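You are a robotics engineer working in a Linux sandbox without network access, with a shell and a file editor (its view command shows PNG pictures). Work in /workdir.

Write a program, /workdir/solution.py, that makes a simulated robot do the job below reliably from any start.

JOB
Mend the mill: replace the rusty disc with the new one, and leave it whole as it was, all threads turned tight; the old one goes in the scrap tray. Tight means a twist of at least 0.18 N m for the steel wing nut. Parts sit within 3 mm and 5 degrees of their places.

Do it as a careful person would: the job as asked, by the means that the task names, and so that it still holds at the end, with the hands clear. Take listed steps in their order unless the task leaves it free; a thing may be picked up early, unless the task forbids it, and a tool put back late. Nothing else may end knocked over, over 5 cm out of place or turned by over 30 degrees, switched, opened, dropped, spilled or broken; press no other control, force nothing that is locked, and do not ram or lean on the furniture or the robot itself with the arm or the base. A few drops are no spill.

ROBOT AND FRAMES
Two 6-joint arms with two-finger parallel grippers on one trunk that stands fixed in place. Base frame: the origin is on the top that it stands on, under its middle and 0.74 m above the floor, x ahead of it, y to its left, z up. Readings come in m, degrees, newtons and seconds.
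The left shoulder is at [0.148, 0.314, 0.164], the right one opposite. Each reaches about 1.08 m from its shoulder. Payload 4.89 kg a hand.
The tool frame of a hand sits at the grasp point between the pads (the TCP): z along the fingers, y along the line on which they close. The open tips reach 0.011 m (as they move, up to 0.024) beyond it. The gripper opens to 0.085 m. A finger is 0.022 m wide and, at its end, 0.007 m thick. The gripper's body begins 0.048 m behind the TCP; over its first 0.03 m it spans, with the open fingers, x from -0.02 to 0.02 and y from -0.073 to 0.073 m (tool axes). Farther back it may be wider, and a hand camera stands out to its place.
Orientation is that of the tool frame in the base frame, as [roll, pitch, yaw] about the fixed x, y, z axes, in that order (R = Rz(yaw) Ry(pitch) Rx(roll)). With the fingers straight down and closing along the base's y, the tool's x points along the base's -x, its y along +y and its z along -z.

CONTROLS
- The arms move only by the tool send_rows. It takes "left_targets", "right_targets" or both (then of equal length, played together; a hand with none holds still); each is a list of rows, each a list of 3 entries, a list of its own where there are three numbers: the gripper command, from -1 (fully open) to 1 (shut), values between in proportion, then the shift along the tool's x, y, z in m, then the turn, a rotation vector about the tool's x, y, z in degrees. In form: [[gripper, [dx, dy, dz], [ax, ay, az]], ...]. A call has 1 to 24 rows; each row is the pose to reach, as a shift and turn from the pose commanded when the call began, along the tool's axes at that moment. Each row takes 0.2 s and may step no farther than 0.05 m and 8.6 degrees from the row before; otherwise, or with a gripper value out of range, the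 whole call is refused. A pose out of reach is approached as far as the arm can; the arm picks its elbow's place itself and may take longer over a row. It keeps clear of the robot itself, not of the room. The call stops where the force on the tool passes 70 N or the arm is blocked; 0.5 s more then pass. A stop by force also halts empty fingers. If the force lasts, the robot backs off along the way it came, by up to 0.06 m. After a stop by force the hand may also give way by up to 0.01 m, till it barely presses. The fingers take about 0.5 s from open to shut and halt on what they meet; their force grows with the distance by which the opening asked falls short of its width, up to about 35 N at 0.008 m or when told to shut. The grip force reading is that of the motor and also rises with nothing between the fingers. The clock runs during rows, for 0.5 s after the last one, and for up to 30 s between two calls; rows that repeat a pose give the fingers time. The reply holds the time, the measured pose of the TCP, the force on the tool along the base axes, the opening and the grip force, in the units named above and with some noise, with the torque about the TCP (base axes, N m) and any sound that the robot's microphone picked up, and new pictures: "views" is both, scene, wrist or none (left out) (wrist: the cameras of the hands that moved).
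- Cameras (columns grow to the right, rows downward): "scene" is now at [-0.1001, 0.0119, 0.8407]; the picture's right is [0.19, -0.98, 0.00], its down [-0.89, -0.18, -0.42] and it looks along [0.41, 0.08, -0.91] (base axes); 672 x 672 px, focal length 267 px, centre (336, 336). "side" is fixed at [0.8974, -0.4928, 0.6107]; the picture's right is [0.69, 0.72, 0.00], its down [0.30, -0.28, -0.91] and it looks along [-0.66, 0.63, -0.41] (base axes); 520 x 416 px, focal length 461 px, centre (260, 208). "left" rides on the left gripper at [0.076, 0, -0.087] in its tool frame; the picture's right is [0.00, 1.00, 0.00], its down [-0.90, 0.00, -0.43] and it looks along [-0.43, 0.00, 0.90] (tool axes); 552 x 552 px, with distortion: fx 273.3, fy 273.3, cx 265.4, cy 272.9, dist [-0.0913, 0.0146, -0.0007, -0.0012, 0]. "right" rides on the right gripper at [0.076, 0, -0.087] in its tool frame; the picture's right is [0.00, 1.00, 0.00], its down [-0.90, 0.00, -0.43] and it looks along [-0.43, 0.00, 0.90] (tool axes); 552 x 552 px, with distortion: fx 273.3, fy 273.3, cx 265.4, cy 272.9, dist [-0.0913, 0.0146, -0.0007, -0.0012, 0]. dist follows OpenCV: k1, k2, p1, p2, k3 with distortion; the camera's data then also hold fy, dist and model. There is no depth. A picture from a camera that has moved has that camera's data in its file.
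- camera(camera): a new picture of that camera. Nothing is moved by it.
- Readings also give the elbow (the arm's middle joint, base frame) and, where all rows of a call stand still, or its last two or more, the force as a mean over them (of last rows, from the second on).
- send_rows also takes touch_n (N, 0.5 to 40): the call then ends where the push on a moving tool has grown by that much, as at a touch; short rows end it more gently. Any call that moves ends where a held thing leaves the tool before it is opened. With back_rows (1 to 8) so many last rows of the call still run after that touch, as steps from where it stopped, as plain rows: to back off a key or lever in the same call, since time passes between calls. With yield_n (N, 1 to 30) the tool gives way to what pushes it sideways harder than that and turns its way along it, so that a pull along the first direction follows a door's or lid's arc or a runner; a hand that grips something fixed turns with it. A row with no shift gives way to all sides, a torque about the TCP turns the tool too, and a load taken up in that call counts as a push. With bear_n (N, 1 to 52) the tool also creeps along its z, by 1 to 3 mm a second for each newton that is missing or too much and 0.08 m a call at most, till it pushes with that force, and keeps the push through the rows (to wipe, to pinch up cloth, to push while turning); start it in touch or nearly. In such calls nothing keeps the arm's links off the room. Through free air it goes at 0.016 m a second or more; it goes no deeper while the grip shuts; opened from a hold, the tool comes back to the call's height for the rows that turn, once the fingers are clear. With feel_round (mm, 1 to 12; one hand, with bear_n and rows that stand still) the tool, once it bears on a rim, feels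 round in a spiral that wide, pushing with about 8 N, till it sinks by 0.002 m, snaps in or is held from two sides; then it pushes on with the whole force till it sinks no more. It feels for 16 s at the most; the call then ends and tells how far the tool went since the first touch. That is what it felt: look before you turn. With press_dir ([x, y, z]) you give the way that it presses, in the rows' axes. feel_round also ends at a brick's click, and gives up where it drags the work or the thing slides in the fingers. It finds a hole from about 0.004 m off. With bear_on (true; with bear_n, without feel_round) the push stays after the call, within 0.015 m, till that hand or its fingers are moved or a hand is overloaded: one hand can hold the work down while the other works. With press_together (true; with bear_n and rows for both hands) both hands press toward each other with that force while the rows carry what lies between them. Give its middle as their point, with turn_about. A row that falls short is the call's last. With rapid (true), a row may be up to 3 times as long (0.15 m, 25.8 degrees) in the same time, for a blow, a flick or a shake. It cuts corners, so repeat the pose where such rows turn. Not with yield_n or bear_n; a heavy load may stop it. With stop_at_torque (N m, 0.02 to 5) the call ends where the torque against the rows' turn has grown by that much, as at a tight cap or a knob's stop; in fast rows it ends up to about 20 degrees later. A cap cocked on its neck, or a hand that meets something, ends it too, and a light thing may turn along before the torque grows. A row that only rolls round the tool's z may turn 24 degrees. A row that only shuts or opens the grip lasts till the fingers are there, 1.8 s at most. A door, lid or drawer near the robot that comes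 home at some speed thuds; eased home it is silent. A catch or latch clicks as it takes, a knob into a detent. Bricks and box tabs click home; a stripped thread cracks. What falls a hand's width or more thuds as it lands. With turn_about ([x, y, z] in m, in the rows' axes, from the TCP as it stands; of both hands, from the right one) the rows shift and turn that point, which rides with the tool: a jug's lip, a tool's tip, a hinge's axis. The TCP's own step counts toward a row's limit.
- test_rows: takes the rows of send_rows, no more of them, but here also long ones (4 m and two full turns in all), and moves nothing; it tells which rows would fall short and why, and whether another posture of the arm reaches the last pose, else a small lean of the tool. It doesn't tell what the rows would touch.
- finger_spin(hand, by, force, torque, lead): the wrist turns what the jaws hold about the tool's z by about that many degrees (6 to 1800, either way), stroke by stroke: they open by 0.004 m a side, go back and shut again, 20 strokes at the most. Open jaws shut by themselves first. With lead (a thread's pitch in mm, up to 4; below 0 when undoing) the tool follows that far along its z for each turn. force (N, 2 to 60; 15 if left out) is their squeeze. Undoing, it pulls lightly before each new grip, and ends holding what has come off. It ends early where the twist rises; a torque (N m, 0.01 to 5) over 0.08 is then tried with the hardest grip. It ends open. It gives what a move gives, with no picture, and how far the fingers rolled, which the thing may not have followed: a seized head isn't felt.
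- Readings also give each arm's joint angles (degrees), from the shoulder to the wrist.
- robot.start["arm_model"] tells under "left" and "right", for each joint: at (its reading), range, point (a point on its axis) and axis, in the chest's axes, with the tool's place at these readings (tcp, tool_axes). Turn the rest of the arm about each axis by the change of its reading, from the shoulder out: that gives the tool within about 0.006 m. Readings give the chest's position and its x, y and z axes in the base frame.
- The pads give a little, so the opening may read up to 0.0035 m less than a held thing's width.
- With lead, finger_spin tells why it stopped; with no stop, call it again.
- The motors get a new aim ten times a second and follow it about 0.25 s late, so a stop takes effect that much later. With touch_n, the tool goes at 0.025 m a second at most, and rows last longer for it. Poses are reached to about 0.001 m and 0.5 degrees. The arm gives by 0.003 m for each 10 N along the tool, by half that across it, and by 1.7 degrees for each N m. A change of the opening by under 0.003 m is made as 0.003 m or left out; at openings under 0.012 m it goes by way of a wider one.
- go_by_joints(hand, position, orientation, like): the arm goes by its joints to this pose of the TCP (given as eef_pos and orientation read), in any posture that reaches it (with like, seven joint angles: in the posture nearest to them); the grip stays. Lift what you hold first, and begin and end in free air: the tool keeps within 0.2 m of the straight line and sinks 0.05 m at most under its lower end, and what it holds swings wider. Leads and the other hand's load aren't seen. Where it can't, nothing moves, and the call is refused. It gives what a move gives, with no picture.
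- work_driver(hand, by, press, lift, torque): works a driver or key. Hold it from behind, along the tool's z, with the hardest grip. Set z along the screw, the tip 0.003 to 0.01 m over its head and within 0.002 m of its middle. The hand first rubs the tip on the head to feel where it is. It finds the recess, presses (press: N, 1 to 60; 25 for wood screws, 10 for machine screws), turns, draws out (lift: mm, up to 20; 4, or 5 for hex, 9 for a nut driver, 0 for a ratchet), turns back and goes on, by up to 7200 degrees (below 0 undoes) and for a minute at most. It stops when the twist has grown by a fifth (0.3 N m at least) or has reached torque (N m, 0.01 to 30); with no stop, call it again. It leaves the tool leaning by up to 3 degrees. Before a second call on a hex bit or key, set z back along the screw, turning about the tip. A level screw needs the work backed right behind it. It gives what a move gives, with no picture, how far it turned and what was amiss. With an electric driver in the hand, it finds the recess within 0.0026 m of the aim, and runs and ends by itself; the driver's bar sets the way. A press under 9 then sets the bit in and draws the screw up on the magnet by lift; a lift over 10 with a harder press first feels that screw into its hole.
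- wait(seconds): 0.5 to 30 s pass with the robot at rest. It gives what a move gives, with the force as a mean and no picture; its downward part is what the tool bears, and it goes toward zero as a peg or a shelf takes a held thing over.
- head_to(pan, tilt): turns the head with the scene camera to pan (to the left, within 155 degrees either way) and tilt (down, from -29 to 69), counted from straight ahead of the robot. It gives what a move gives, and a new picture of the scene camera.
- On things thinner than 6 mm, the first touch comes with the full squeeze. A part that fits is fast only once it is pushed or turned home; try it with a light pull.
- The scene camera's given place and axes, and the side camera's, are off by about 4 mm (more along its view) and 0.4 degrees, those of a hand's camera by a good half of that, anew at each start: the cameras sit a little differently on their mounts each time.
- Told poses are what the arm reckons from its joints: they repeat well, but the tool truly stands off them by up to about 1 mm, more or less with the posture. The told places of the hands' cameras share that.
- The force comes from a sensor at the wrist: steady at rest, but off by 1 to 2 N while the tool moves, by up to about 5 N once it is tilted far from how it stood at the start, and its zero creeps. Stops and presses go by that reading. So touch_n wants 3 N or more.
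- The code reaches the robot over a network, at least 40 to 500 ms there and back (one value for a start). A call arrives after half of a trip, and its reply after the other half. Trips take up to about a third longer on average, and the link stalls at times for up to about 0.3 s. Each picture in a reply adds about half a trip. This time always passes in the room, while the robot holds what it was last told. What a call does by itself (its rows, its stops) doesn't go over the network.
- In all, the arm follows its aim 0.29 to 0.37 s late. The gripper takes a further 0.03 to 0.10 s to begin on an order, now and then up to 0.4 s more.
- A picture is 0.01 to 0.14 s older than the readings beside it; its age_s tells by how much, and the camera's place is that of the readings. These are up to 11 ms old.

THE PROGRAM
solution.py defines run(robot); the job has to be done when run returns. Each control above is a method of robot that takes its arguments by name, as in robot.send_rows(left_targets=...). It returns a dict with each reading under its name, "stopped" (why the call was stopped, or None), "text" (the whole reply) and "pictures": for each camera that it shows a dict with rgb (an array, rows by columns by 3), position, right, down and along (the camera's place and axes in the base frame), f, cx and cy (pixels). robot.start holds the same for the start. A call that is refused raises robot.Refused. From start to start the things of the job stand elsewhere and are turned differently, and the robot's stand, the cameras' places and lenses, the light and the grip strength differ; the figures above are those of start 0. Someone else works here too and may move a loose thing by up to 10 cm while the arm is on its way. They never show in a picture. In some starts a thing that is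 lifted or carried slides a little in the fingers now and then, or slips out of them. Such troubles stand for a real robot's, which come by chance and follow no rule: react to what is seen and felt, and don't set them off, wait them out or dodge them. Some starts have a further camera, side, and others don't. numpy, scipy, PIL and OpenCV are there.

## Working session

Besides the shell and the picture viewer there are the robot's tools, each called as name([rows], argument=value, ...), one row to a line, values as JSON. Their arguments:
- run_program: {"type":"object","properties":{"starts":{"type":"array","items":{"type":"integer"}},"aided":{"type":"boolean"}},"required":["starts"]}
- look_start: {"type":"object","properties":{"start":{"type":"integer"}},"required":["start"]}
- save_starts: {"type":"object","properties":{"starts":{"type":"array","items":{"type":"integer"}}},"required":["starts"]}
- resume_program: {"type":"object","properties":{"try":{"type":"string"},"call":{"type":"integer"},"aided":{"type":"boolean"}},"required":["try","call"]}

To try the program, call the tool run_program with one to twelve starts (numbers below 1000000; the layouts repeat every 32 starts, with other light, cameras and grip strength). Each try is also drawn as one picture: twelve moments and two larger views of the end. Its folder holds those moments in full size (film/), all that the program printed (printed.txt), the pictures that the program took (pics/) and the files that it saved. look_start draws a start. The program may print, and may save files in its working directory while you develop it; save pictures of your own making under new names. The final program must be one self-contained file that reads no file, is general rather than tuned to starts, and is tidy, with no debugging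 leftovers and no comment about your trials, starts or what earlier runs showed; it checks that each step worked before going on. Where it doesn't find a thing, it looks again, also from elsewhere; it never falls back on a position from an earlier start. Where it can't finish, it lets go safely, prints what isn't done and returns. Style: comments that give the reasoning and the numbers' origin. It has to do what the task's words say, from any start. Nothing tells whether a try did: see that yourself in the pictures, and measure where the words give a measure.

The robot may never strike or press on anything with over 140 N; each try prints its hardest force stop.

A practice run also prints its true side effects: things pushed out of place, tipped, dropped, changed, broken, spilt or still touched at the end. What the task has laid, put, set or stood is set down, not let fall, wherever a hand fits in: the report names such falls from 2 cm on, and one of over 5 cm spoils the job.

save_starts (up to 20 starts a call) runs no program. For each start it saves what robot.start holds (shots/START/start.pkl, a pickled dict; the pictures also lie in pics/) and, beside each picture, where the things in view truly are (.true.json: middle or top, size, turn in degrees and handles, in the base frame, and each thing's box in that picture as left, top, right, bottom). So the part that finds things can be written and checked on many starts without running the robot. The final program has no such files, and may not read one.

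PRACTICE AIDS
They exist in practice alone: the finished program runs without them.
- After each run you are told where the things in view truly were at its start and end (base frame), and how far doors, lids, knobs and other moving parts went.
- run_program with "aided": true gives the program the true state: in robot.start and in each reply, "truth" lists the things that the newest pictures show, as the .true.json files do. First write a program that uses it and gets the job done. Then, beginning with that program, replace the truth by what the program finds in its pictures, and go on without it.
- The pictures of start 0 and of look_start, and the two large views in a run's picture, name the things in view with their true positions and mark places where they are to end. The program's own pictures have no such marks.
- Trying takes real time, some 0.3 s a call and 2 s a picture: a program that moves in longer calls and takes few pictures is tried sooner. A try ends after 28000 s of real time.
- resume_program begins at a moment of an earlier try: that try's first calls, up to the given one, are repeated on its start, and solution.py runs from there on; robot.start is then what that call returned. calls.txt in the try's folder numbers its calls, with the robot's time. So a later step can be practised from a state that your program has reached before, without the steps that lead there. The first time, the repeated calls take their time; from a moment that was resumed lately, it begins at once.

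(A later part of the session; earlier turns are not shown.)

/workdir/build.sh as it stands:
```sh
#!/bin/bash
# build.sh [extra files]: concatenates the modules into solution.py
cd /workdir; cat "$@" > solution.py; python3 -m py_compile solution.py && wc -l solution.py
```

```bash
cd /workdir; cat src/4_see.py
```

```text
# ---------------------------------------------------------------- fitting shapes to pictures
# Steel mirrors the bench and the light varies, so things are known by their edges: a shape is a
# set of convex pieces, and its outlines are moved until they lie on edges in the pictures.

SURE = 0.3                    # a value of match (see there) that chance doesn't give


def lathe(*profile, at=np.eye(4)):
    """Corners (mm) of a turned piece, from pairs of place along z and radius."""
    angles = np.arange(28) * 2 * np.pi / 28
    return carry(at, [(r * np.cos(a), r * np.sin(a), z) for z, r in profile for a in angles])


def block(xs, ys, zs):
    return np.array(list(product(xs, ys, zs)), float)


class Shape:
    def __init__(self, *pieces):
        self.planes, ends, normals = [], [], []
        for corners in pieces:
            hull = ConvexHull(np.asarray(corners) * MM)
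            self.planes.append(np.unique(hull.equations.round(7), axis=0))
            for face, neighbours in enumerate(hull.neighbors):
                for corner, other in enumerate(neighbours):
                    pair = hull.equations[[face, other], :3]
                    if other > face and pair[0] @ pair[1] < 0.99999:
                        ends.append(hull.points[np.delete(hull.simplices[face], corner)])
                        normals.append(pair)
        self.ends, self.normals = np.array(ends), np.array(normals)
        self.sharp = (self.normals[:, 0] * self.normals[:, 1]).sum(1) < 0.5
        corners = self.ends.reshape(-1, 3)
        self.middle = (corners.min(0) + corners.max(0)) / 2
        self.size = norm(corners - self.middle).max()

    def hides(self, points, eye, margin=-0.2 * MM):
        """Whether the shape, grown by the margin, lies between the eye and each of the points."""
        hidden = np.zeros(len(points), bool)
        near = np.flatnonzero(sight_gaps(points, eye, self.middle[None])[:, 0] < self.size + margin)
        for planes in self.planes:
            here, there = (p @ planes[:, :3].T + planes[:, 3] - margin for p in (points[near], eye))
            with np.errstate(divide="ignore", invalid="ignore"):
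                cut = here / (here - there)
            enter = np.where(here > 0, np.where(there > 0, 2, cut), 0).max(1)
            hidden[near] |= enter < np.where((here <= 0) & (there > 0), cut, 1).min(1)
        return hidden

    def outline(self, eye, spacing):
        """Evenly spaced points on the silhouettes and sharp edges seen from the eye, and their directions."""
        facing = np.einsum("ek,efk->ef", eye - self.ends[:, 0], self.normals) > 0
        ends = self.ends[(facing[:, 0] != facing[:, 1]) | (self.sharp & facing.any(1))]
        ways = ends[:, 1] - ends[:, 0]
        reach = np.cumsum(norm(ways))
        marks = np.arange(spacing / 2, reach[-1], spacing)
        edge = np.searchsorted(reach, marks)
        points = ends[edge, 1] - unit(ways[edge]) * (reach[edge] - marks)[:, None]
        shown = ~self.hides(points, eye)
        return points[shown], unit(ways[edge])[shown]


def sight_gaps(points, eye, places):
    """How near the lines of sight from the eye to the points come to each of some places."""
    length, ways = norm(points - eye)[:, None], unit(points - eye)
    along = ways @ (places - eye).T
    nearest = np.clip(along, 0, length)
    return np.sqrt(np.maximum(norm(places - eye) ** 2 - 2 * nearest * along + nearest ** 2, 0))


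def sample(image, pixels):
    """The image between its pixels, for any array of (column, row)."""
    flat = np.asarray(pixels, np.float32).reshape(-1, 2) - 0.5
    padded = np.resize(flat, (-(-len(flat) // 1024), 1024, 2))
    values = cv2.remap(image, padded, None, cv2.INTER_LINEAR, borderMode=cv2.BORDER_REPLICATE)
    return values.reshape(-1, *image.shape[2:])[:len(flat)].reshape(np.shape(pixels)[:-1] + image.shape[2:])


class View:
    """A picture of a hand's camera, and what stood in the way when it was taken."""

    FAINT = 0.035                                      # a slope of log colour per pixel that is barely an edge

    def __init__(self, hand, picture, robot, shapes):
        self.hand, self.robot, self.shapes = hand, robot, shapes
        self.told = pose(picture["position"], np.column_stack([picture[k] for k in ("right", "down", "along")]))
        self.focal = np.array([picture["f"], picture.get("fy", picture["f"])])
        self.centre, self.lens = np.array([picture["cx"], picture["cy"]]), picture.get("dist", np.zeros(5))
        self.size = np.array(picture["rgb"].shape[1::-1])
        # In logarithms a shadow only adds a constant, and halving the grey part favours changes of colour.
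        self.logs = np.log(cv2.GaussianBlur(picture["rgb"].astype(np.float32), (0, 0), 0.9) + 15)
        down, right = np.gradient(self.logs - self.logs.mean(2, keepdims=True) / 2, axis=(0, 1))
        xx, yy, xy = ((a * b).sum(2) for a, b in ((right, right), (down, down), (right, down)))
        self.slopes = np.dstack([xx + yy, xx - yy, 2 * xy])
        # Edge directions with their angles doubled, so that dark on light counts like light on dark.
        self.grain = self.slopes / (self.slopes[..., :1] + self.FAINT ** 2)

    @property
    def camera(self):
        return self.told @ self.hand.mount_error

    def project(self, points, camera=None):
        local = carry(inverse(self.camera if camera is None else camera), points)
        x, y = np.moveaxis(np.clip(local[..., :2] / np.maximum(local[..., 2:], 1e-4), -1.6, 1.6), -1, 0)
        (k1, k2, p1, p2, k3), r = self.lens, x * x + y * y
        grow = 1 + r * (k1 + r * (k2 + r * k3))
        return self.centre + self.focal * np.stack([x * grow + 2 * p1 * x * y + p2 * (r + 2 * x * x),
                                                    y * grow + 2 * p2 * x * y + p1 * (r + 2 * y * y)], -1)

    def shows(self, points, without=(), margin=1.5 * MM):
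        """Whether points are in the picture, and behind neither the robot nor a known thing."""
        eye, pixels = self.camera[:3, 3], self.project(points)
        shown = ((pixels > 5) & (pixels < self.size - 5)).all(1)
        shown[shown] = (sight_gaps(points[shown], eye, self.robot[:, :3]) > self.robot[:, 3] + margin).all(1)
        for name, (shape, frame) in self.shapes.items():
            if name not in without:
                shown[shown] = ~shape.hides(carry(inverse(frame), points[shown]), carry(inverse(frame), eye), margin)
        return shown

    def outline(self, shape, frame, without=(), spacing=3):
        """A shape's outline points here (its own frame; so many pixels apart), the directions
        across them in the picture, and the share of the outline that these points are."""
        eye = carry(inverse(frame), self.camera[:3, 3])
        points, ways = shape.outline(eye, spacing * norm(eye - shape.middle) / self.focal[0])
        along = unit(self.project(carry(frame, points + MM * ways)) - self.project(carry(frame, points)))
        shown = self.shows(carry(frame, points), without)
        return points[shown], along[shown, ::-1] * (1, -1), shown.mean()


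def doubled(across):
    return np.stack([across[..., 0] ** 2 - across[..., 1] ** 2, 2 * across[..., 0] * across[..., 1]], -1)


def match(views, shape, frame, without=(), moves=np.zeros((1, 3))):
    """How well the outlines lie on edges, 1 at best and about 0 by chance, for each of some
    small moves of the shape. What is hidden counts a little against it."""
    total, weight = np.zeros(len(moves)), 1e-9
    for view in views:
        points, across, share = view.outline(shape, frame, without)
        if len(points):
            middle = carry(frame, points.mean(0))
            pixels = view.project(carry(frame, points)) + (view.project(middle + moves) - view.project(middle))[:, None]
            total += share * (sample(view.grain, pixels)[..., 1:] * doubled(across)).sum(2).mean(1)
        weight += share
    return total / max(weight, 0.6)


def proof(views, shape, frame, without=()):
    """Like match, but in each view the weakest side or direction of the outline counts.

    A small shape can lie along any long edge by chance, but not all round.
    """
    bins, worst = np.array([turn(Z, angle)[:2, 0] for angle in range(0, 360, 60)]).T, []
    for view in views:
        points, across, _ = view.outline(shape, frame, without)
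        pixels = view.project(carry(frame, np.vstack([shape.middle, points])))
        agree = (sample(view.grain, pixels)[1:, 1:] * doubled(across)).sum(1)
        weights = np.hstack([np.maximum(unit(pixels[1:] - pixels[0]) @ bins, 0), (1 + doubled(across) @ bins) / 2]) ** 2
        worst.append((agree @ weights / (weights.sum(0) + 1)).min())
    return np.mean(worst)


def setting(views, shape, frame, without=()):
    """How plain the ground round a shape is (0 to 1), and by how much the shape is greyer than it."""
    middle, grid = carry(frame, shape.middle), block(*[np.linspace(-1, 1, 25)] * 2, [0])
    ground = (*middle[:2], carry(frame, shape.ends)[..., 2].min()) + grid[norm(grid) < 1] * (shape.size + 0.013)
    plain, round_it, on_it = [], [], []
    for view in views:
        behind = shape.hides(carry(inverse(frame), ground), carry(inverse(frame), view.camera[:3, 3]), 4 * MM)
        pixels = view.project(ground[view.shows(ground, without, 4 * MM) & ~behind])
        inside = carry(frame, 0.8 * view.outline(shape, frame, without, 1.5)[0] + 0.2 * shape.middle)
        if len(pixels) and len(inside):
            plain += list(sample(view.grain, pixels)[:, 0] < 0.5)
            round_it += list(sample(view.logs, pixels) @ (1, 0, -1))
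            on_it += list(sample(view.logs, view.project(inside)) @ (1, 0, -1))
    return (np.mean(plain), np.median(round_it) - np.percentile(on_it, 30)) if plain else (0, 0)


def search(views, shape, frames, reach, step, without=()):
    """Pairs of match and frame, the best first: each frame at its best move along the bench."""
    moves = block(*[np.arange(-reach, reach + step / 2, step)] * 2, [0])
    scores = [match(views, shape, frame, without, moves) for frame in frames]
    found = [(score.max(), pose(moves[score.argmax()]) @ frame) for score, frame in zip(scores, frames)]
    return sorted(found, key=lambda entry: -entry[0])


def nudge(values):
    """A small change of pose: three shifts in mm and three turns in degrees."""
    return pose(np.multiply(values[:3], MM), Rotation.from_rotvec(np.radians(values[3:])).as_matrix())


def nudged(frame, values):
    """A frame shifted along the base's axes and turned about them where it is."""
    return pose(frame[:3, 3]) @ nudge(values) @ pose(axes=frame[:3, :3])


# Which values of a nudge a fit may change: 0 to 5 move the shape, 6 to 11 the camera on the hand.
ON_BENCH, LEANING = [0, 1, 5], [0, 1, 2, 3, 4, 5]
WITH_MOUNT = ON_BENCH + [6, 7, 8, 9, 10, 11]


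def fit(views, shape, frame, without=(), free=ON_BENCH, reaches=(6, 4, 3, 2, 2)):
    """Move a shape onto the edges of some views, looking so many pixels to either side.

    The camera's seat is held near its told place, which the data sheet has within 3 mm and 0.25 degrees.
    """
    hand, spread = views[0].hand, np.eye(12)[free]
    stiffness, moved = spread @ np.repeat([1e-3, 1e-3, 3.0 ** -2, 0.25 ** -2], 3), np.zeros(len(free))
    for reach in reaches:
        steps, slopes, misses, weights = np.arange(-reach - 0.5, reach + 0.6, 0.25), [], [], []
        for view in views:
            points, across, _ = view.outline(shape, frame, without)
            if not len(points):
                continue

            def place(values):
                return view.project(carry(nudged(frame, values[:6]), points), view.camera @ nudge(values[6:]))
            pixels = place(np.zeros(12))
            seen = sample(view.slopes, pixels[:, None] + steps[:, None] * across[:, None])
            square = np.maximum((seen[..., 1:] * doubled(across)[:, None]).sum(2), 0)
            peaks = (square[:, 1:-1] > square[:, :-2]) & (square[:, 1:-1] >= square[:, 2:])
            worth = peaks * (square / (square + (2 * View.FAINT) ** 2) * np.exp(-0.7 * (steps / reach) ** 2))[:, 1:-1]
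            # The peak's middle is the mean of the pixel round it, weighted by the strength.
            near = square * (np.abs(steps - steps[1 + worth.argmax(1), None]) < 1.1) + 1e-12
            misses.append(near @ steps / near.sum(1))
            weights.append(worth.max(1))
            slopes.append(np.column_stack([((place(0.1 * one) - pixels) * across).sum(1) / 0.1 for one in spread]))
        if not misses:
            break
        slopes, misses, weights, change = np.vstack(slopes), np.hstack(misses), np.hstack(weights), 0 * moved
        for _ in range(5):
            # Neighbouring points err together, by about a pixel: ten of them count as one.
            trust = 0.1 * weights / (1 + ((misses - slopes @ change) / (0.35 * reach)) ** 2)
            normal = slopes.T * trust @ slopes + np.diag(stiffness)
            change = np.linalg.solve(normal, slopes.T * trust @ misses - stiffness * moved)
        values, moved = change @ spread, moved + change
        frame, hand.mount_error = nudged(frame, values[:6]), hand.mount_error @ nudge(values[6:])
    return frame


def best_fit(views, shape, frames, reach, step, without=()):
    """Match and frame of the best of some frames on the bench, after search and fit."""
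    fitted = [fit(views, shape, frame, without) for _, frame in search(views, shape, frames, reach, step, without)[:3]]
    return max(((match(views, shape, frame, without)[0], frame) for frame in fitted), key=lambda entry: entry[0])
```

```bash
cd /workdir; cat src/6_eyes.py
```

```text
# ---------------------------------------------------------------- looking
# Only the hands' cameras are used: the others may be blocked, and can't come near enough.

CELL = 0.005                  # the bench is mapped in squares of this size
TALL = 0.28                   # the leaflet is the tallest thing on it, with 0.265


def disk(size):
    return cv2.getStructuringElement(cv2.MORPH_ELLIPSE, (2 * round(size / CELL / 2) + 1,) * 2)


class Eyes:
    def __init__(self, link):
        self.link = link
        self.hand = self.mill = self.bench = None
        self.views = []                                # those of the survey

    def shoot(self, hand):
        picture = self.link.call("camera", camera=hand.name)["pictures"][hand.name]
        robot = np.vstack([post_balls(), *(h.arm.balls(h.joints, h.width) for h in self.link.hands.values())])
        return View(hand, picture, robot, self.link.shapes)

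    def glance(self, hand, point):
        """Look towards a point from high up, in a room not known yet: the shoulder doesn't turn."""
        now = hand.joints
        postures = np.array(list(product([now[0]], [np.clip(now[1], -8, 4)], range(45, 96, 10), range(0, 181, 15),
                                         range(30, 151, 15), range(-165, 166, 15))), float)
        cameras = hand.arm.tools(postures) @ CAMERA
        place, sight = cameras[:, :3, 3], (cameras @ turn(X, 11))[:, :3, 2]
        cost = (2 * norm(unit(point - place) - sight) + 2 * abs(place[:, 2] - 0.62)
                + norm((place - point)[:, :2]) + 0.2 * norm((postures - now) * SWEEP))
        room = hand.room()
        for goal in postures[np.argsort(cost)[:300]]:
            if (room(between(now, goal, 0.03)) > min(0.03, room(now)[0] - 0.003)).all():
                with suppress(NoRoom):
                    hand.travel(hand.arm.tools(goal)[0])
                    break
        self.views.append(self.shoot(hand))

    def look(self, point, distance, others=(), without=()):
        """A view of a point, with a clear line of sight and unlike some other views.

        The point is put 10 degrees above the picture's middle, as the fingers fill the bottom.
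        """
        hand = self.hand
        cameras = np.array([pose(point) @ turn(Z, side) @ turn(Y, 180 + slant) @ turn(Z, roll)
                            for slant, side in [(0, 0), *product((20, 38, 55), range(0, 360, 45))]
                            for roll in range(0, 360, 30)]) @ shift(z=-distance) @ turn(X, -10)
        cameras = cameras[(cameras @ inverse(CAMERA))[:, 2, 3] > 0.08]     # above parts not found yet
        tools, parts = cameras @ inverse(CAMERA), np.linspace(0.15, 1, 18)
        sights = point + (cameras[:, None, :3, 3] - point) * parts[:, None]
        solids = post_solids() + hand.other.solids + self.link.solids(without=("room", *without))
        clear = (np.min([solid(sights) for solid in solids], 0) / (parts * distance)).min(1)
        # The costs are in metres of room given up: for a narrow line of sight, a slant, and a long way there.
        cost = (0.1 * np.maximum(0.2 - clear, 0) + 0.006 * (1 + cameras[:, 2, 2])
                + 0.004 * np.nan_to_num(norm((hand.arm.solve(tools) - hand.joints) * SWEEP))
                + 0.002 * self.link.random.random(len(tools)))
        for view in others:
            cost += 0.01 * np.maximum(1 - norm(twist(inverse(view.told) @ cameras)) / 120, 0)
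            cost += 0.01 * np.maximum(1 - norm(cameras[:, :3, 2] - view.told[:3, 2]) / 0.6, 0)
        tool, _ = hand.best(list(zip(tools, cost)), lambda tool, _: [tool], lambda _, cost: cost, "look",
                            width=max(hand.width, hand.opening), enough=0.03, least=0.012)
        hand.travel(tool)
        return self.shoot(hand)

    def look_round(self, point, distance, count, without=()):
        """So many views of a point, or fewer where the hand can't get to them."""
        views = []
        for _ in range(count):
            with suppress(NoRoom):
                views.append(self.look(point, distance, views, without))
        return views

    # ---- the first survey

    def from_shoulders(self, points):
        return np.min([norm((points - hand.arm.shoulder)[..., :2]) for hand in self.link.hands.values()], 0)

    def survey(self):
        """Find the mill and map its bench; choose the working hand and park the other one."""
        link = self.link
        # Until it has been seen, all that is low counts as taken, but for the shoulders' own room.
        link.things["clutter"] = [lambda points: np.maximum(points[..., 2] - 0.3, 0.32 - self.from_shoulders(points))]
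        for ahead, aside in ((0.12, 0.08), (0.25, 0.25), (0.1, -0.2), (0.45, 0)):
            for hand in link.hands.values():
                self.glance(hand, np.array([ahead, np.sign(hand.arm.shoulder[1]) * aside, 0]))
            quality, mill = self.spot_mill()
            if quality > SURE:
                break
        else:
            raise Trouble("the mill wasn't found")
        self.set_mill(mill, aimed(carry(mill, (-SHAFT_HEIGHT, 0, MILL_INSET)), Z, mill[:3, 2]))

        # The arm on the emptier half of the bench does the work.
        crowd = self.map_bench()
        side = 1 if crowd[:, :crowd.shape[1] // 2].sum() > crowd[:, crowd.shape[1] // 2:].sum() else -1
        self.hand = max(link.hands.values(), key=lambda hand: side * hand.arm.shoulder @ self.bench[:3, 1])
        link.things["room"] = bench_solids(self.bench, side)
        self.park(self.hand.other)

        self.views.append(self.look(carry(self.bench, (-0.15, side * 0.17, 0)), 0.45))
        close = self.look_round(carry(mill, (0, 0, -0.03)), 0.22, 4, without=("mill", "yoke", "rusty disc"))
        if len(close) < 3:
            raise NoRoom("the mill can't be seen from near")
        self.views += close
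        mill = self.measure_mill(close)
        self.set_mill(mill, aimed(carry(mill, (-SHAFT_HEIGHT, 0, MILL_INSET)), Z, mill[:3, 2]))
        moves = np.arange(-0.06, 0.06, MM)[:, None] * mill[:3, 2]
        self.bench = pose(moves[match(self.views[-5:], BENCH, self.bench, moves=moves).argmax()]) @ self.bench
        link.things["room"] = bench_solids(self.bench, side)
        link.over_bench = box(self.bench, (-BENCH_DEPTH, -BENCH_HALF, -1), (0, BENCH_HALF, 2))
        self.map_bench()

    def spot_mill(self):
        """Match and pose of the mill in far views: first its hopper's rim, then the way it faces."""
        tiles = block(np.arange(-0.4, 0.7, 0.08), np.arange(-0.6, 0.61, 0.08), [SHAFT_HEIGHT + HOPPER_TOP * MM])
        tiles = [pose(tile) for tile in tiles if self.from_shoulders(tile) > 0.15]
        whole = list(self.link.shapes)
        return max((best_fit(self.views, WHOLE_MILL, [mill_pose(*rim[:2, 3], heading) @ shift(z=HOPPER_BACK * MM)
                                                      for heading in range(0, 360, 4)], 0.008, 0.002, whole)
                    for _, rim in search(self.views, HOPPER_RIM, tiles, 0.04, 0.004)[:3]), key=lambda entry: entry[0])

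    def measure_mill(self, views):
        """The mill's pose to a millimetre, and with it the way the camera really sits on the hand.

        A camera that is 5 mm off lets outlines catch on the wrong edges, hence the several starts.
        """
        hand, own, tries = views[0].hand, list(self.link.shapes), []
        for offset in (0 * Z, *np.eye(3), *-np.eye(3)):
            mill, hand.mount_error = self.mill, pose(0.005 * offset)
            for reaches in ((12, 10, 8, 6, 4, 3), (8, 6, 4, 3, 2), (4, 3, 2, 2, 2)):
                turned = [mill @ turn(X, yaw) for yaw in range(-8, 9, 2)]
                _, mill = search(views, WHOLE_MILL, turned, 0.016, 0.002, own)[0]
                mill = fit(views, WHOLE_MILL, mill, own, WITH_MOUNT, reaches)
            tries.append((match(views, WHOLE_MILL, mill, own)[0], mill, hand.mount_error))
            if tries[-1][0] > 0.56:
                break
        quality, mill, hand.mount_error = max(tries, key=lambda entry: entry[0])
        if quality < 0.4:
            raise Trouble("the mill wasn't made out from near")
        return mill

    def set_mill(self, mill, bench):
        self.mill, self.bench = mill, bench
        self.link.record("mill", BARE_MILL, mill, mill_solids(mill))
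        self.link.record("yoke", YOKE, mill, yoke_solids(mill, 0))
        self.link.things["studs"] = stud_solids(mill)
        DISC.record(self.link, "rusty disc", mill @ shift(z=DISC_HOME))

    def cells(self):
        xs, ys = np.arange(CELL / 2 - BENCH_DEPTH, 0, CELL), np.arange(CELL / 2 - BENCH_HALF, BENCH_HALF, CELL)
        return carry(self.bench, block(xs, ys, [0])).reshape(len(xs), len(ys), 3)

    def map_bench(self):
        """Take what is wider than a loose part and wasn't seen to be bare for a tall obstacle.

        Bench and tray have far more red than blue, even in shadow; paper and steel have under
        half of that. Returns where something other than the yellow bench was seen.
        """
        cells = self.cells()
        seen, low, bare = np.zeros((3, *cells.shape[:2]), bool)
        for view in self.views:
            shown = view.shows(cells.reshape(-1, 3), margin=0.008).reshape(seen.shape)
            if shown.mean() > 0.05:
                logs = sample(view.logs, view.project(cells))
                tints = logs[..., :2] - logs[..., 2:]
                warm = tints > (0.62, 0.45) * np.percentile(tints[shown], 70, axis=0)
                seen, low, bare = seen | shown, low | shown & warm[..., 0], bare | shown & warm[..., 1]
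        # What mill, post and shoulders hide is their own room.
        under_mill = capsule(*carry(self.mill, [(-SHAFT_HEIGHT, 0, z) for z in (-0.3, 0.03)]), 0.1)
        unknown = (under_mill(cells) > 0) & (norm(cells) > 0.12) & (self.from_shoulders(cells) > 0.3)
        taken = ~low & (seen | unknown) & (self.from_shoulders(cells) > 0.16)
        # Closing fills in where the bench shows through the open ends of the leaflet's tent.
        taken = cv2.morphologyEx(np.uint8(taken), cv2.MORPH_OPEN, disk(0.11), borderValue=0)
        taken = cv2.morphologyEx(taken, cv2.MORPH_CLOSE, disk(0.12))
        apart = np.float32(ndimage.distance_transform_edt(1 - taken) * CELL - 0.025 if taken.any() else taken + 1)
        back, corner = inverse(self.bench), np.array([-BENCH_HALF, -BENCH_DEPTH])

        def clutter(points):
            flat = carry(back, points)[..., 1::-1] - corner
            inside = np.clip(flat, 0, (2 * BENCH_HALF, BENCH_DEPTH))
            return outside(sample(apart, inside / CELL) + norm(flat - inside), points[..., 2] - TALL)
        self.link.things["clutter"] = [clutter]
        return seen & ~bare

    def park(self, hand, towards=None):
        """Stand an arm upright, its shoulder's housing turned that way or else to the front edge."""
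        towards = self.bench[:3, 0] if towards is None else unit(towards)
        postures = [([swing, lean, 30, 120, 125, 90],) for swing in range(-90, 166, 15) for lean in (0, -15)]
        posture, = hand.best(postures, hand.arm.tools,
                             lambda joints: 1e-5 * abs(joints[1]) - 0.01 * hand.arm.chain(joints)[1][0] @ towards,
                             f"park the {hand.name} arm", width=hand.width)
        hand.travel(hand.arm.tools(posture)[0])

    # ---- loose things

    def in_tray(self, point):
        return ("tray" in self.link.shapes
                and (abs(carry(inverse(self.link.frame("tray")), point)[:2]) < TRAY_SIZE / 2).all())

    def floor(self, kind, point):
        """The height at which a thing rests there: on the bench, in the tray or, for a nut, on a disc."""
        discs = [frame for shape, frame in self.link.shapes.values()
                 if kind is NUT and shape is DISC.shape and upright(frame) and norm((frame[:3, 3] - point)[:2]) < 0.036]
        return discs[0][2, 3] + DISC_THICK if discs else TRAY_FLOOR * (kind is not TRAY and self.in_tray(point))

    def credit(self, views, name, kind, frame):
        """The proof of a thing, less what speaks against it.

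        Bolts, prints and the tray's corners can look like a nut, but round a real one over nine
        tenths of the ground are plain, and it is clearly greyer than that ground.
        """
        if kind is not TRAY and self.link.elbow_room(carry(frame, kind.shape.middle), [name, "clutter"]) < 0:
            return 0
        if kind is not NUT and red(views, frame) == (name == "new disc"):
            return 0
        plain, greyer = setting(views, kind.shape, frame, [name])
        return (proof(views, kind.shape, frame, [name]) + 0.8 * (plain - (0.93 if kind is NUT else 0.85))
                + 0.7 * min(greyer - 0.3, 0) * (kind is NUT))

    def resting(self, views, name, kind, point, reach):
        """Credit and frame of a thing that rests within reach of a point, or leans on another there."""
        ground = pose((*point[:2], self.floor(kind, point)))
        _, frame = best_fit(views, kind.shape, [ground @ rest for rest in kind.rests], reach, reach / 12, [name])
        credit = self.credit(views, name, kind, frame)
        if len(views) > 1 and credit < kind.proven:
            frame = fit(views, kind.shape, frame, [name], LEANING, (8, 6, 4, 3, 2, 2))
            credit = self.credit(views, name, kind, frame) - 0.05       # with more freedom, more fits by chance
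        return credit, frame

    def spot(self, view, name, kind):
        """The best guess at a thing in one view: tried where the bench shows edges that nothing known explains."""
        cells, size = self.cells()[1:-1, 1:-1] + 0.01 * Z, round(2 * kind.radius / CELL)
        shown = view.shows(cells.reshape(-1, 3), [name], margin=0.004).reshape(cells.shape[:2])
        edges = cv2.blur(np.float32(view.grain[..., 0] > 0.7), (3, 3))
        busy = sample(edges, view.project(cells)) * shown * (self.link.things["clutter"][0](cells) > -0.015)
        busy = ndimage.gaussian_filter(busy, size / 3, mode="constant")
        peaks = (busy == ndimage.maximum_filter(busy, size)) & (busy > 0.02)
        guesses = [self.resting([view], name, kind, point, 0.008 + kind.radius / 2)
                   for point in cells[peaks][np.argsort(-busy[peaks])[:8]]]
        return max(guesses, key=lambda entry: entry[0], default=(0, None))

    def tour(self, near):
        """Views of the bench, at first round a point and then farther afield, each place twice."""
        places = carry(self.bench, block((-0.13, -0.38), (-0.32, -0.11, 0.11, 0.32), [0]))
        places = places[np.argsort(norm(places - near))]
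        seen = [[] for _ in range(len(places) + 1)]
        for index in (0, 0, 0, *range(1, len(seen)), 0, *range(1, len(seen))):
            with suppress(NoRoom):
                seen[index].append(self.look([near, *places][index], 0.38 if index else 0.3, seen[index]))
                yield seen[index][-1]

    def find(self, name, kind):
        """Find a loose thing on the bench, put it on record and give its frame.

        It is looked for where it is on record, or else in the survey's views, and then on a tour.
        """
        distance, near, views = 0.18 + kind.radius, carry(self.mill, (-SHAFT_HEIGHT, 0, 0)), self.views
        if name in self.link.shapes:
            frame = self.link.frame(name)
            near = carry(frame, kind.shape.middle) * (1, 1, 0)
            views = self.look_round(near, distance, 1, [name])
            seen = fit(views, kind.shape, frame, [name]) if views else frame
            # A part that hasn't moved is known better from where the fingers left it.
            if (views and not mounted(frame) and self.credit(views, name, kind, seen) > kind.proven
                    and norm(seen[:3, 3] - frame[:3, 3]) < 2 * MM
                    and (kind is DISC or norm(twist(inverse(frame) @ seen)) < 8)):
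                return frame
        for view in chain(views, self.tour(near)):
            quality, frame = self.spot(view, name, kind)
            if quality > 0.1:
                point = carry(frame, kind.shape.middle)
                close = self.look_round(point, distance, 2, [name])
                quality, frame = self.resting(close or [view], name, kind, point, 0.008 + kind.radius / 4)
                if quality > kind.proven:
                    kind.record(self.link, name, frame)
                    return frame
        raise Trouble(f"the {name} can't be found")

    def on_axis(self, name, kind, home, farthest):
        """How far out from home a part sits on its stud or shaft, and by what angle it is turned.

        None if it isn't on record there, or isn't seen there.
        """
        if name not in self.link.shapes or not mounted(self.link.frame(name)):
            return None
        outs, angles, views = np.arange(-2 * MM, farthest, MM / 2), range(0, kind.period, 10), []
        for count in range(1, 5):
            views.append(self.look(carry(home, kind.shape.middle), 0.16 + kind.radius, views, [name]))
            scores = np.array([match(views, kind.shape, home @ turn(Z, angle), [name], outs[:, None] * home[:3, 2])
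                               for angle in angles])
            if count > 1 and scores.max() > SURE:
                angle, out = np.unravel_index(scores.argmax(), scores.shape)
                return max(outs[out], 0), angles[angle]
        return None


def mounted(frame):
    """Whether a part's frame is up on the mill rather than on the bench."""
    return frame[2, 3] > SHAFT_HEIGHT / 2


def red(views, frame):
    """Whether a disc, or the tray's floor, is red rather than grey or yellow like the bench."""
    points = carry(frame, np.array(ring(28, 9, 0, 16) + ring(10, 42, 0, 16))[:, :3] * MM)
    logs = np.vstack([sample(view.logs, view.project(points)) for view in views])
    return np.median(logs[:, 0] - logs[:, 1]) > 0.36        # rust gives about 0.5, steel 0.1
```

```bash
cd /workdir; ./build.sh src/*.py; awk 'length>120' solution.py | wc -l; md5sum solution.py; cp solution.py old/final_047.py
```

```text
2066 solution.py
0
c8ed3a9e4d82e36ea76ef76793255309  solution.py
```

run_program(starts=[256,257,261,263,265,266,267,268,269,270,271,272])

```text
start 256: the program ran to its end; ended at 859 s after 453 calls; force stops 0; side effects: none; picture: runs/047_start256/film.png
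truly, at the start (base frame, m): new disc middle [0.135, 0.173, 0.021], turned -25.0 degrees; mill yoke middle [0.108, 0.1, 0.124], turned 0.0 degrees; steel wing nut middle [0.134, 0.16, 0.125], turned -3.0 degrees; steel wing nut middle [0.134, 0.04, 0.125], turned -3.0 degrees; rusty disc middle [0.092, 0.1, 0.124], turned 180.0 degrees; nix scrap top [0.145, -0.12, 0.004], turned 87.0 degrees
truly, at the end (base frame, m): new disc middle [0.092, 0.1, 0.124], turned 90.0 degrees; mill yoke middle [0.107, 0.1, 0.124], turned 55.0 degrees; steel wing nut middle [0.134, 0.16, 0.125], turned -90.0 degrees; steel wing nut middle [0.134, 0.04, 0.125], turned -90.0 degrees; rusty disc middle [0.14, -0.116, 0.025], turned -45.0 degrees; nix scrap top [0.145, -0.12, 0.004], turned 87.0 degrees; hand mill crank middle [-0.115, 0.101, 0.053], turned to 0.0 degrees (shut 0.0, open 360.0); scrap tray middle [0.145, -0.12, 0.015], turned 87.0 degrees
truly, parts that move: hand mill crank turns from 0 (shut) to 360 (open) degrees: 0 at the start, 0 to 0 on the way, 0 at the end
The mill is mended.

start 257: the program ran to its end; ended at 2546 s after 1356 calls; force stops 0; side effects: none; picture: runs/047_start257/film.png
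truly, at the start (base frame, m): new disc middle [0.109, -0.244, 0.021], turned -148.0 degrees; mill yoke middle [0.092, 0.0, 0.124], turned 180.0 degrees; steel wing nut middle [0.066, -0.06, 0.125], turned 177.0 degrees; steel wing nut middle [0.066, 0.06, 0.125], turned 177.0 degrees; rusty disc middle [0.108, 0.0, 0.124], turned 0.0 degrees; nix scrap top [0.093, 0.232, 0.004], turned -56.0 degrees; leaflet middle [0.38, 0.278, 0.133], turned -73.0 degrees; hand mill crank middle [0.315, -0.001, 0.053], turned to 0.0 degrees (shut 0.0, open 360.0)
truly, at the end (base frame, m): new disc middle [0.108, 0.0, 0.124], turned -89.0 degrees; mill yoke middle [0.092, 0.0, 0.124], turned 180.0 degrees; steel wing nut middle [0.142, -0.049, 0.007], turned -47.0 degrees; steel wing nut middle [-0.004, -0.218, 0.01], turned 0.0 degrees; rusty disc middle [0.097, 0.231, 0.025], turned -168.0 degrees; nix scrap top [0.093, 0.232, 0.004], turned -56.0 degrees; hand mill crank middle [0.315, -0.001, 0.053], turned to 0.0 degrees (shut 0.0, open 360.0); scrap tray middle [0.093, 0.232, 0.015], turned -56.0 degrees; leaflet middle [0.38, 0.278, 0.133], turned -73.0 degrees
truly, parts that move: hand mill crank turns from 0 (shut) to 360 (open) degrees: 0 at the start, 0 to 0 on the way, 0 at the end
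Trouble: a part slipped out of the fingers.
Trouble: the fingers missed the second nut.
Trouble: a part slipped out of the fingers.
Trouble: the second nut can't be found.
Trouble: the second nut can't be found.
Trouble: the second nut can't be found.
Trouble: the second nut can't be found.
Trouble: the second nut can't be found.
Trouble: the second nut can't be found.
Trouble: the second nut can't be found.
Trouble: the second nut can't be found.
Not done: screw the second nut on tight; screw the first nut on tight.

start 261: the program ran to its end; ended at 969 s after 472 calls; force stops 0; side effects: none; picture: runs/047_start261/film.png
truly, at the start (base frame, m): new disc middle [0.1, -0.12, 0.021], turned -95.0 degrees; mill yoke middle [0.092, 0.0, 0.124], turned 180.0 degrees; steel wing nut middle [0.066, -0.06, 0.125], turned 177.0 degrees; steel wing nut middle [0.066, 0.06, 0.125], turned 177.0 degrees; rusty disc middle [0.108, 0.0, 0.124], turned 0.0 degrees; nix scrap top [0.068, 0.186, 0.004], turned -85.0 degrees; leaflet middle [0.474, 0.348, 0.133], turned -109.0 degrees; hand mill crank middle [0.315, -0.001, 0.053], turned to 0.0 degrees (shut 0.0, open 360.0)
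truly, at the end (base frame, m): new disc middle [0.108, 0.0, 0.124], turned 89.0 degrees; mill yoke middle [0.093, 0.0, 0.124], turned -84.0 degrees; steel wing nut middle [0.066, -0.06, 0.125], turned 90.0 degrees; steel wing nut middle [0.066, 0.06, 0.125], turned 90.0 degrees; rusty disc middle [0.071, 0.185, 0.025], turned 177.0 degrees; nix scrap top [0.068, 0.186, 0.004], turned -85.0 degrees; hand mill crank middle [0.315, -0.001, 0.053], turned to 0.0 degrees (shut 0.0, open 360.0); scrap tray middle [0.068, 0.186, 0.015], turned -85.0 degrees
truly, parts that move: hand mill crank turns from 0 (shut) to 360 (open) degrees: 0 at the start, 0 to 0 on the way, 0 at the end
Trouble: a part slipped out of the fingers.
Trouble: the fingers met something on their way to the yoke.
Trouble: the fingers missed the first nut.
The mill is mended.

start 263: the program ran to its end; ended at 968 s after 506 calls; force stops 0; side effects: none; picture: runs/047_start263/film.png
truly, at the start (base frame, m): new disc middle [0.175, -0.233, 0.021], turned -48.0 degrees; mill yoke middle [0.092, 0.0, 0.124], turned 180.0 degrees; steel wing nut middle [0.066, -0.06, 0.125], turned 177.0 degrees; steel wing nut middle [0.066, 0.06, 0.125], turned 177.0 degrees; rusty disc middle [0.108, 0.0, 0.124], turned 0.0 degrees; nix scrap top [0.063, 0.211, 0.004], turned -77.0 degrees; leaflet middle [0.355, 0.242, 0.133], turned -105.0 degrees
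truly, at the end (base frame, m): new disc middle [0.107, 0.0, 0.124], turned -90.0 degrees; mill yoke middle [0.093, 0.0, 0.124], turned -87.0 degrees; steel wing nut middle [0.066, -0.06, 0.125], turned 90.0 degrees; steel wing nut middle [0.066, 0.06, 0.125], turned 90.0 degrees; rusty disc middle [0.067, 0.211, 0.025], turned -175.0 degrees; nix scrap top [0.063, 0.211, 0.004], turned -77.0 degrees; hand mill crank middle [0.315, -0.001, 0.053], turned to 0.0 degrees (shut 0.0, open 360.0); scrap tray middle [0.063, 0.211, 0.015], turned -77.0 degrees; leaflet middle [0.355, 0.242, 0.133], turned -105.0 degrees
truly, parts that move: hand mill crank turns from 0 (shut) to 360 (open) degrees: 0 at the start, 0 to 0 on the way, 0 at the end
Trouble: a part slipped out of the fingers.
Trouble: a part slipped out of the fingers.
Trouble: a part slipped out of the fingers.
The mill is mended.

start 265: the program ran to its end; ended at 878 s after 442 calls; force stops 0; side effects: none; picture: runs/047_start265/film.png
truly, at the start (base frame, m): new disc middle [0.121, -0.167, 0.021], turned -50.0 degrees; mill yoke middle [0.092, 0.0, 0.124], turned 180.0 degrees; steel wing nut middle [0.066, -0.06, 0.125], turned 177.0 degrees; steel wing nut middle [0.066, 0.06, 0.125], turned 177.0 degrees; rusty disc middle [0.108, 0.0, 0.124], turned 0.0 degrees; nix scrap top [0.047, 0.234, 0.004], turned -126.0 degrees; leaflet middle [0.392, 0.259, 0.133], turned -89.0 degrees
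truly, at the end (base frame, m): new disc middle [0.108, 0.0, 0.124], turned -90.0 degrees; mill yoke middle [0.093, 0.0, 0.124], turned -80.0 degrees; steel wing nut middle [0.066, -0.06, 0.125], turned 90.0 degrees; steel wing nut middle [0.066, 0.06, 0.125], turned 90.0 degrees; rusty disc middle [0.05, 0.231, 0.025], turned -179.0 degrees; nix scrap top [0.047, 0.234, 0.004], turned -126.0 degrees; hand mill crank middle [0.315, -0.001, 0.053], turned to 0.0 degrees (shut 0.0, open 360.0); scrap tray middle [0.047, 0.234, 0.015], turned -126.0 degrees
truly, parts that move: hand mill crank turns from 0 (shut) to 360 (open) degrees: 0 at the start, 0 to 0 on the way, 0 at the end
The mill is mended.

start 266: the program ran to its end; ended at 954 s after 438 calls; force stops 0; side effects: none; picture: runs/047_start266/film.png
truly, at the start (base frame, m): new disc middle [0.164, -0.099, 0.021], turned -40.0 degrees; mill yoke middle [0.093, 0.0, 0.124], turned 180.0 degrees; steel wing nut middle [0.066, -0.06, 0.125], turned 177.0 degrees; steel wing nut middle [0.066, 0.06, 0.125], turned 177.0 degrees; rusty disc middle [0.108, 0.0, 0.124], turned 0.0 degrees; nix scrap top [0.005, 0.23, 0.004], turned -99.0 degrees; leaflet middle [0.362, 0.295, 0.133], turned -71.0 degrees
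truly, at the end (base frame, m): new disc middle [0.108, 0.0, 0.124], turned -90.0 degrees; mill yoke middle [0.093, 0.0, 0.124], turned -55.0 degrees; steel wing nut middle [0.066, -0.06, 0.125], turned 90.0 degrees; steel wing nut middle [0.066, 0.06, 0.125], turned 90.0 degrees; rusty disc middle [0.011, 0.227, 0.025], turned 179.0 degrees; nix scrap top [0.005, 0.23, 0.004], turned -99.0 degrees; hand mill crank middle [0.315, -0.001, 0.053], turned to 0.0 degrees (shut 0.0, open 360.0); scrap tray middle [0.005, 0.23, 0.015], turned -99.0 degrees
truly, parts that move: hand mill crank turns from 0 (shut) to 360 (open) degrees: 0 at the start, 0 to 0 on the way, 0 at the end
The mill is mended.

start 267: the program ran to its end; ended at 892 s after 468 calls; force stops 0; side effects: none; picture: runs/047_start267/film.png
truly, at the start (base frame, m): new disc middle [0.043, -0.166, 0.021], turned 65.0 degrees; mill yoke middle [0.092, 0.0, 0.124], turned 180.0 degrees; steel wing nut middle [0.066, -0.06, 0.125], turned 177.0 degrees; steel wing nut middle [0.066, 0.06, 0.125], turned 177.0 degrees; rusty disc middle [0.108, 0.0, 0.124], turned 0.0 degrees; nix scrap top [0.124, 0.234, 0.004], turned -84.0 degrees; leaflet middle [0.403, 0.245, 0.133], turned -93.0 degrees; hand mill crank middle [0.315, -0.001, 0.053], turned to -0.0 degrees (shut 0.0, open 360.0)
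truly, at the end (base frame, m): new disc middle [0.108, 0.0, 0.124], turned 90.0 degrees; mill yoke middle [0.093, 0.0, 0.124], turned -80.0 degrees; steel wing nut middle [0.066, -0.06, 0.125], turned 90.0 degrees; steel wing nut middle [0.066, 0.06, 0.125], turned -90.0 degrees; rusty disc middle [0.13, 0.234, 0.025], turned -166.0 degrees; nix scrap top [0.124, 0.234, 0.004], turned -84.0 degrees; scrap tray middle [0.124, 0.234, 0.015], turned -84.0 degrees; hand mill crank middle [0.315, -0.001, 0.053], turned to -0.0 degrees (shut 0.0, open 360.0); leaflet middle [0.403, 0.245, 0.133], turned -93.0 degrees
truly, parts that move: hand mill crank turns from 0 (shut) to 360 (open) degrees: -0 at the start, -0 to -0 on the way, -0 at the end
The mill is mended.

start 268: the program ran to its end; ended at 1096 s after 572 calls; force stops 0; side effects: none; picture: runs/047_start268/film.png
truly, at the start (base frame, m): new disc middle [0.202, -0.274, 0.021], turned -171.0 degrees; mill yoke middle [0.093, -0.1, 0.124], turned -180.0 degrees; steel wing nut middle [0.066, -0.16, 0.125], turned 177.0 degrees; steel wing nut middle [0.066, -0.04, 0.125], turned 177.0 degrees; rusty disc middle [0.108, -0.1, 0.124], turned 0.0 degrees; nix scrap top [0.109, 0.156, 0.004], turned -95.0 degrees; hand mill crank middle [0.315, -0.101, 0.053], turned to 0.0 degrees (shut 0.0, open 360.0); leaflet middle [0.423, 0.138, 0.133], turned -86.0 degrees
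truly, at the end (base frame, m): new disc middle [0.107, -0.1, 0.124], turned -89.0 degrees; mill yoke middle [0.093, -0.1, 0.124], turned -178.0 degrees; steel wing nut middle [0.066, -0.16, 0.125], turned 90.0 degrees; steel wing nut middle [0.066, -0.04, 0.125], turned 90.0 degrees; rusty disc middle [0.113, 0.158, 0.025], turned 159.0 degrees; nix scrap top [0.109, 0.156, 0.004], turned -95.0 degrees; hand mill crank middle [0.315, -0.101, 0.053], turned to 0.0 degrees (shut 0.0, open 360.0); scrap tray middle [0.109, 0.156, 0.015], turned -95.0 degrees
truly, parts that move: hand mill crank turns from 0 (shut) to 360 (open) degrees: 0 at the start, 0 to 0 on the way, 0 at the end
Trouble: a part slipped out of the fingers.
Trouble: the fingers missed the second nut.
The mill is mended.

start 269: the program ran to its end; ended at 1163 s after 601 calls; force stops 0; side effects: none; picture: runs/047_start269/film.png
truly, at the start (base frame, m): new disc middle [0.228, -0.031, 0.021], turned 177.0 degrees; mill yoke middle [0.092, 0.1, 0.124], turned 180.0 degrees; steel wing nut middle [0.066, 0.04, 0.125], turned 177.0 degrees; steel wing nut middle [0.066, 0.16, 0.125], turned 177.0 degrees; rusty disc middle [0.108, 0.1, 0.124], turned 0.0 degrees; nix scrap top [0.046, 0.236, 0.004], turned -51.0 degrees; leaflet middle [0.459, 0.321, 0.133], turned -96.0 degrees
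truly, at the end (base frame, m): new disc middle [0.108, 0.1, 0.124], turned 89.0 degrees; mill yoke middle [0.093, 0.1, 0.124], turned -92.0 degrees; steel wing nut middle [0.066, 0.04, 0.125], turned 90.0 degrees; steel wing nut middle [0.066, 0.16, 0.125], turned 90.0 degrees; rusty disc middle [0.046, 0.236, 0.025], turned 137.0 degrees; nix scrap top [0.046, 0.236, 0.004], turned -51.0 degrees; scrap tray middle [0.046, 0.236, 0.015], turned -51.0 degrees; hand mill crank middle [0.315, 0.099, 0.053], turned to 0.0 degrees (shut 0.0, open 360.0)
truly, parts that move: hand mill crank turns from 0 (shut) to 360 (open) degrees: 0 at the start, 0 to 0 on the way, 0 at the end
Trouble: a part slipped out of the fingers.
Trouble: a part slipped out of the fingers.
Trouble: the fingers missed the second nut.
Trouble: a part slipped out of the fingers.
Trouble: a part slipped out of the fingers.
Trouble: a part slipped out of the fingers.
The mill is mended.

start 270: the program ran to its end; ended at 833 s after 440 calls; force stops 0; side effects: none; picture: runs/047_start270/film.png
truly, at the start (base frame, m): new disc middle [0.209, -0.222, 0.021], turned -85.0 degrees; mill yoke middle [0.093, -0.1, 0.124], turned -180.0 degrees; steel wing nut middle [0.066, -0.16, 0.125], turned 177.0 degrees; steel wing nut middle [0.066, -0.04, 0.125], turned 177.0 degrees; rusty disc middle [0.108, -0.1, 0.124], turned 0.0 degrees; nix scrap top [0.185, 0.146, 0.004], turned -91.0 degrees; hand mill crank middle [0.315, -0.101, 0.053], turned to 0.0 degrees (shut 0.0, open 360.0)
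truly, at the end (base frame, m): new disc middle [0.108, -0.1, 0.124], turned -90.0 degrees; mill yoke middle [0.093, -0.1, 0.124], turned -124.0 degrees; steel wing nut middle [0.066, -0.16, 0.125], turned 90.0 degrees; steel wing nut middle [0.066, -0.04, 0.125], turned 90.0 degrees; rusty disc middle [0.19, 0.143, 0.025], turned 150.0 degrees; nix scrap top [0.185, 0.146, 0.004], turned -91.0 degrees; hand mill crank middle [0.315, -0.101, 0.053], turned to 0.0 degrees (shut 0.0, open 360.0)
truly, parts that move: hand mill crank turns from 0 (shut) to 360 (open) degrees: 0 at the start, 0 to 0 on the way, 0 at the end
The mill is mended.

start 271: the program ran to its end; ended at 930 s after 444 calls; force stops 0; side effects: none; picture: runs/047_start271/film.png
truly, at the start (base frame, m): new disc middle [0.087, -0.189, 0.021], turned 107.0 degrees; mill yoke middle [0.092, 0.0, 0.124], turned 180.0 degrees; steel wing nut middle [0.066, -0.06, 0.125], turned 177.0 degrees; steel wing nut middle [0.066, 0.06, 0.125], turned 177.0 degrees; rusty disc middle [0.108, 0.0, 0.124], turned 0.0 degrees; nix scrap top [0.081, 0.198, 0.004], turned -108.0 degrees; leaflet middle [0.355, 0.341, 0.133], turned -87.0 degrees; hand mill crank middle [0.315, -0.001, 0.053], turned to 0.0 degrees (shut 0.0, open 360.0)
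truly, at the end (base frame, m): new disc middle [0.108, 0.0, 0.124], turned 90.0 degrees; mill yoke middle [0.093, 0.0, 0.124], turned -78.0 degrees; steel wing nut middle [0.066, -0.06, 0.125], turned 90.0 degrees; steel wing nut middle [0.066, 0.06, 0.125], turned 90.0 degrees; rusty disc middle [0.085, 0.197, 0.025], turned -177.0 degrees; nix scrap top [0.082, 0.198, 0.004], turned -108.0 degrees; hand mill crank middle [0.315, -0.001, 0.053], turned to 0.0 degrees (shut 0.0, open 360.0); scrap tray middle [0.082, 0.198, 0.015], turned -108.0 degrees
truly, parts that move: hand mill crank turns from 0 (shut) to 360 (open) degrees: 0 at the start, 0 to 0 on the way, 0 at the end
The mill is mended.

start 272: the program ran to its end; ended at 1271 s after 802 calls; force stops 0; side effects: none; picture: runs/047_start272/film.png
truly, at the start (base frame, m): new disc middle [0.109, -0.128, 0.021], turned 142.0 degrees; mill yoke middle [0.092, 0.1, 0.124], turned 180.0 degrees; steel wing nut middle [0.066, 0.04, 0.125], turned 177.0 degrees; steel wing nut middle [0.066, 0.16, 0.125], turned 177.0 degrees; rusty disc middle [0.108, 0.1, 0.124], turned 0.0 degrees; nix scrap top [0.086, 0.211, 0.004], turned -114.0 degrees; leaflet middle [0.354, 0.406, 0.133], turned -82.0 degrees
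truly, at the end (base frame, m): new disc middle [0.108, 0.1, 0.124], turned 89.0 degrees; mill yoke middle [0.091, 0.1, 0.124], turned 180.0 degrees; steel wing nut middle [-0.017, -0.378, 0.006], turned -131.0 degrees; steel wing nut middle [0.0, -0.219, 0.01], turned 0.0 degrees; rusty disc middle [0.089, 0.21, 0.025], turned 136.0 degrees; nix scrap top [0.086, 0.211, 0.004], turned -114.0 degrees; hand mill crank middle [0.315, 0.099, 0.053], turned to 0.0 degrees (shut 0.0, open 360.0); scrap tray middle [0.086, 0.211, 0.015], turned -114.0 degrees; leaflet middle [0.354, 0.406, 0.133], turned -82.0 degrees
truly, parts that move: hand mill crank turns from 0 (shut) to 360 (open) degrees: 0 at the start, 0 to 0 on the way, 0 at the end
Trouble: the fingers missed the second nut.
Trouble: the second nut can't be stood ready.
Trouble: there is no room to get at the second nut.
Trouble: there is no room to get at the second nut.
Trouble: there is no room to get at the second nut.
Trouble: there is no room to get at the second nut.
Trouble: there is no room to get at the second nut.
Trouble: there is no room to get at the second nut.
Trouble: there is no room to get at the second nut.
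Not done: screw the second nut on tight; screw the first nut on tight.
```

```bash
cd /workdir; ls runs/047_start257 runs/047_start272; ls runs/047_start257/pics | wc -l; ls runs/047_start272/pics | wc -l; head -c 1500 runs/047_start272/calls.txt; wc runs/047_start272/calls.txt
```

```text
runs/047_start257:
calls.txt
film
film.png
pics
printed.txt
solution.py

runs/047_start272:
calls.txt
film
film.png
pics
printed.txt
solution.py
482
154
1 0.2 s test_rows
2 3.1 s send_rows
3 3.2 s camera
4 3.5 s test_rows
5 5.6 s send_rows
6 6.5 s send_rows
7 6.6 s camera
8 11.2 s test_rows
9 11.5 s test_rows
10 17.0 s send_rows
11 18.5 s send_rows
12 18.7 s test_rows
13 18.9 s test_rows
14 21.2 s send_rows
15 22.2 s send_rows
16 22.3 s camera
17 22.6 s test_rows
18 23.0 s test_rows
19 28.5 s send_rows
20 29.4 s send_rows
21 29.6 s camera
22 29.8 s test_rows
23 30.2 s test_rows
24 35.8 s send_rows
25 35.9 s camera
26 36.2 s test_rows
27 36.7 s test_rows
28 40.8 s send_rows
29 40.9 s camera
30 41.2 s test_rows
31 41.5 s test_rows
32 45.6 s send_rows
33 45.7 s camera
34 64.3 s test_rows
35 64.9 s test_rows
36 70.4 s send_rows
37 71.9 s send_rows
38 72.0 s camera
39 72.3 s test_rows
40 72.5 s test_rows
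41 76.6 s send_rows
42 76.7 s camera
43 85.2 s test_rows
44 85.6 s test_rows
45 89.3 s send_rows
46 89.4 s camera
47 89.7 s test_rows
48 89.9 s test_rows
49 94.0 s send_rows
50 94.1 s camera
51 95.8 s test_rows
52 96.1 s test_rows
53 96.3 s test_rows
54 96.5 s test_rows
55 96.6 s test_rows
56 97.5 s send_rows
57 98.5 s send_rows
58 98.6 s camera
59 99.3 s test_rows
60 102.8 s test_rows
61 103.0 s test_rows
62 108.5 s send_rows
63 109.4 s send_rows
64 110.3 s send_rows
65 112.7 s send_rows
66 113.8 s send_rows
67 114.7 s send_rows
68 116.0 s send_rows
69 117.1 s send_rows
70 118.4 s test_rows
71 123.9 s send_rows
72 124.8 s send_rows
73 125.7 s send_rows
74 128.6 s send_rows
75 129.7 s send_rows
76 131.0 s send_rows
77 131.2 s test  802  3208 17472 runs/047_start272/calls.txt
```

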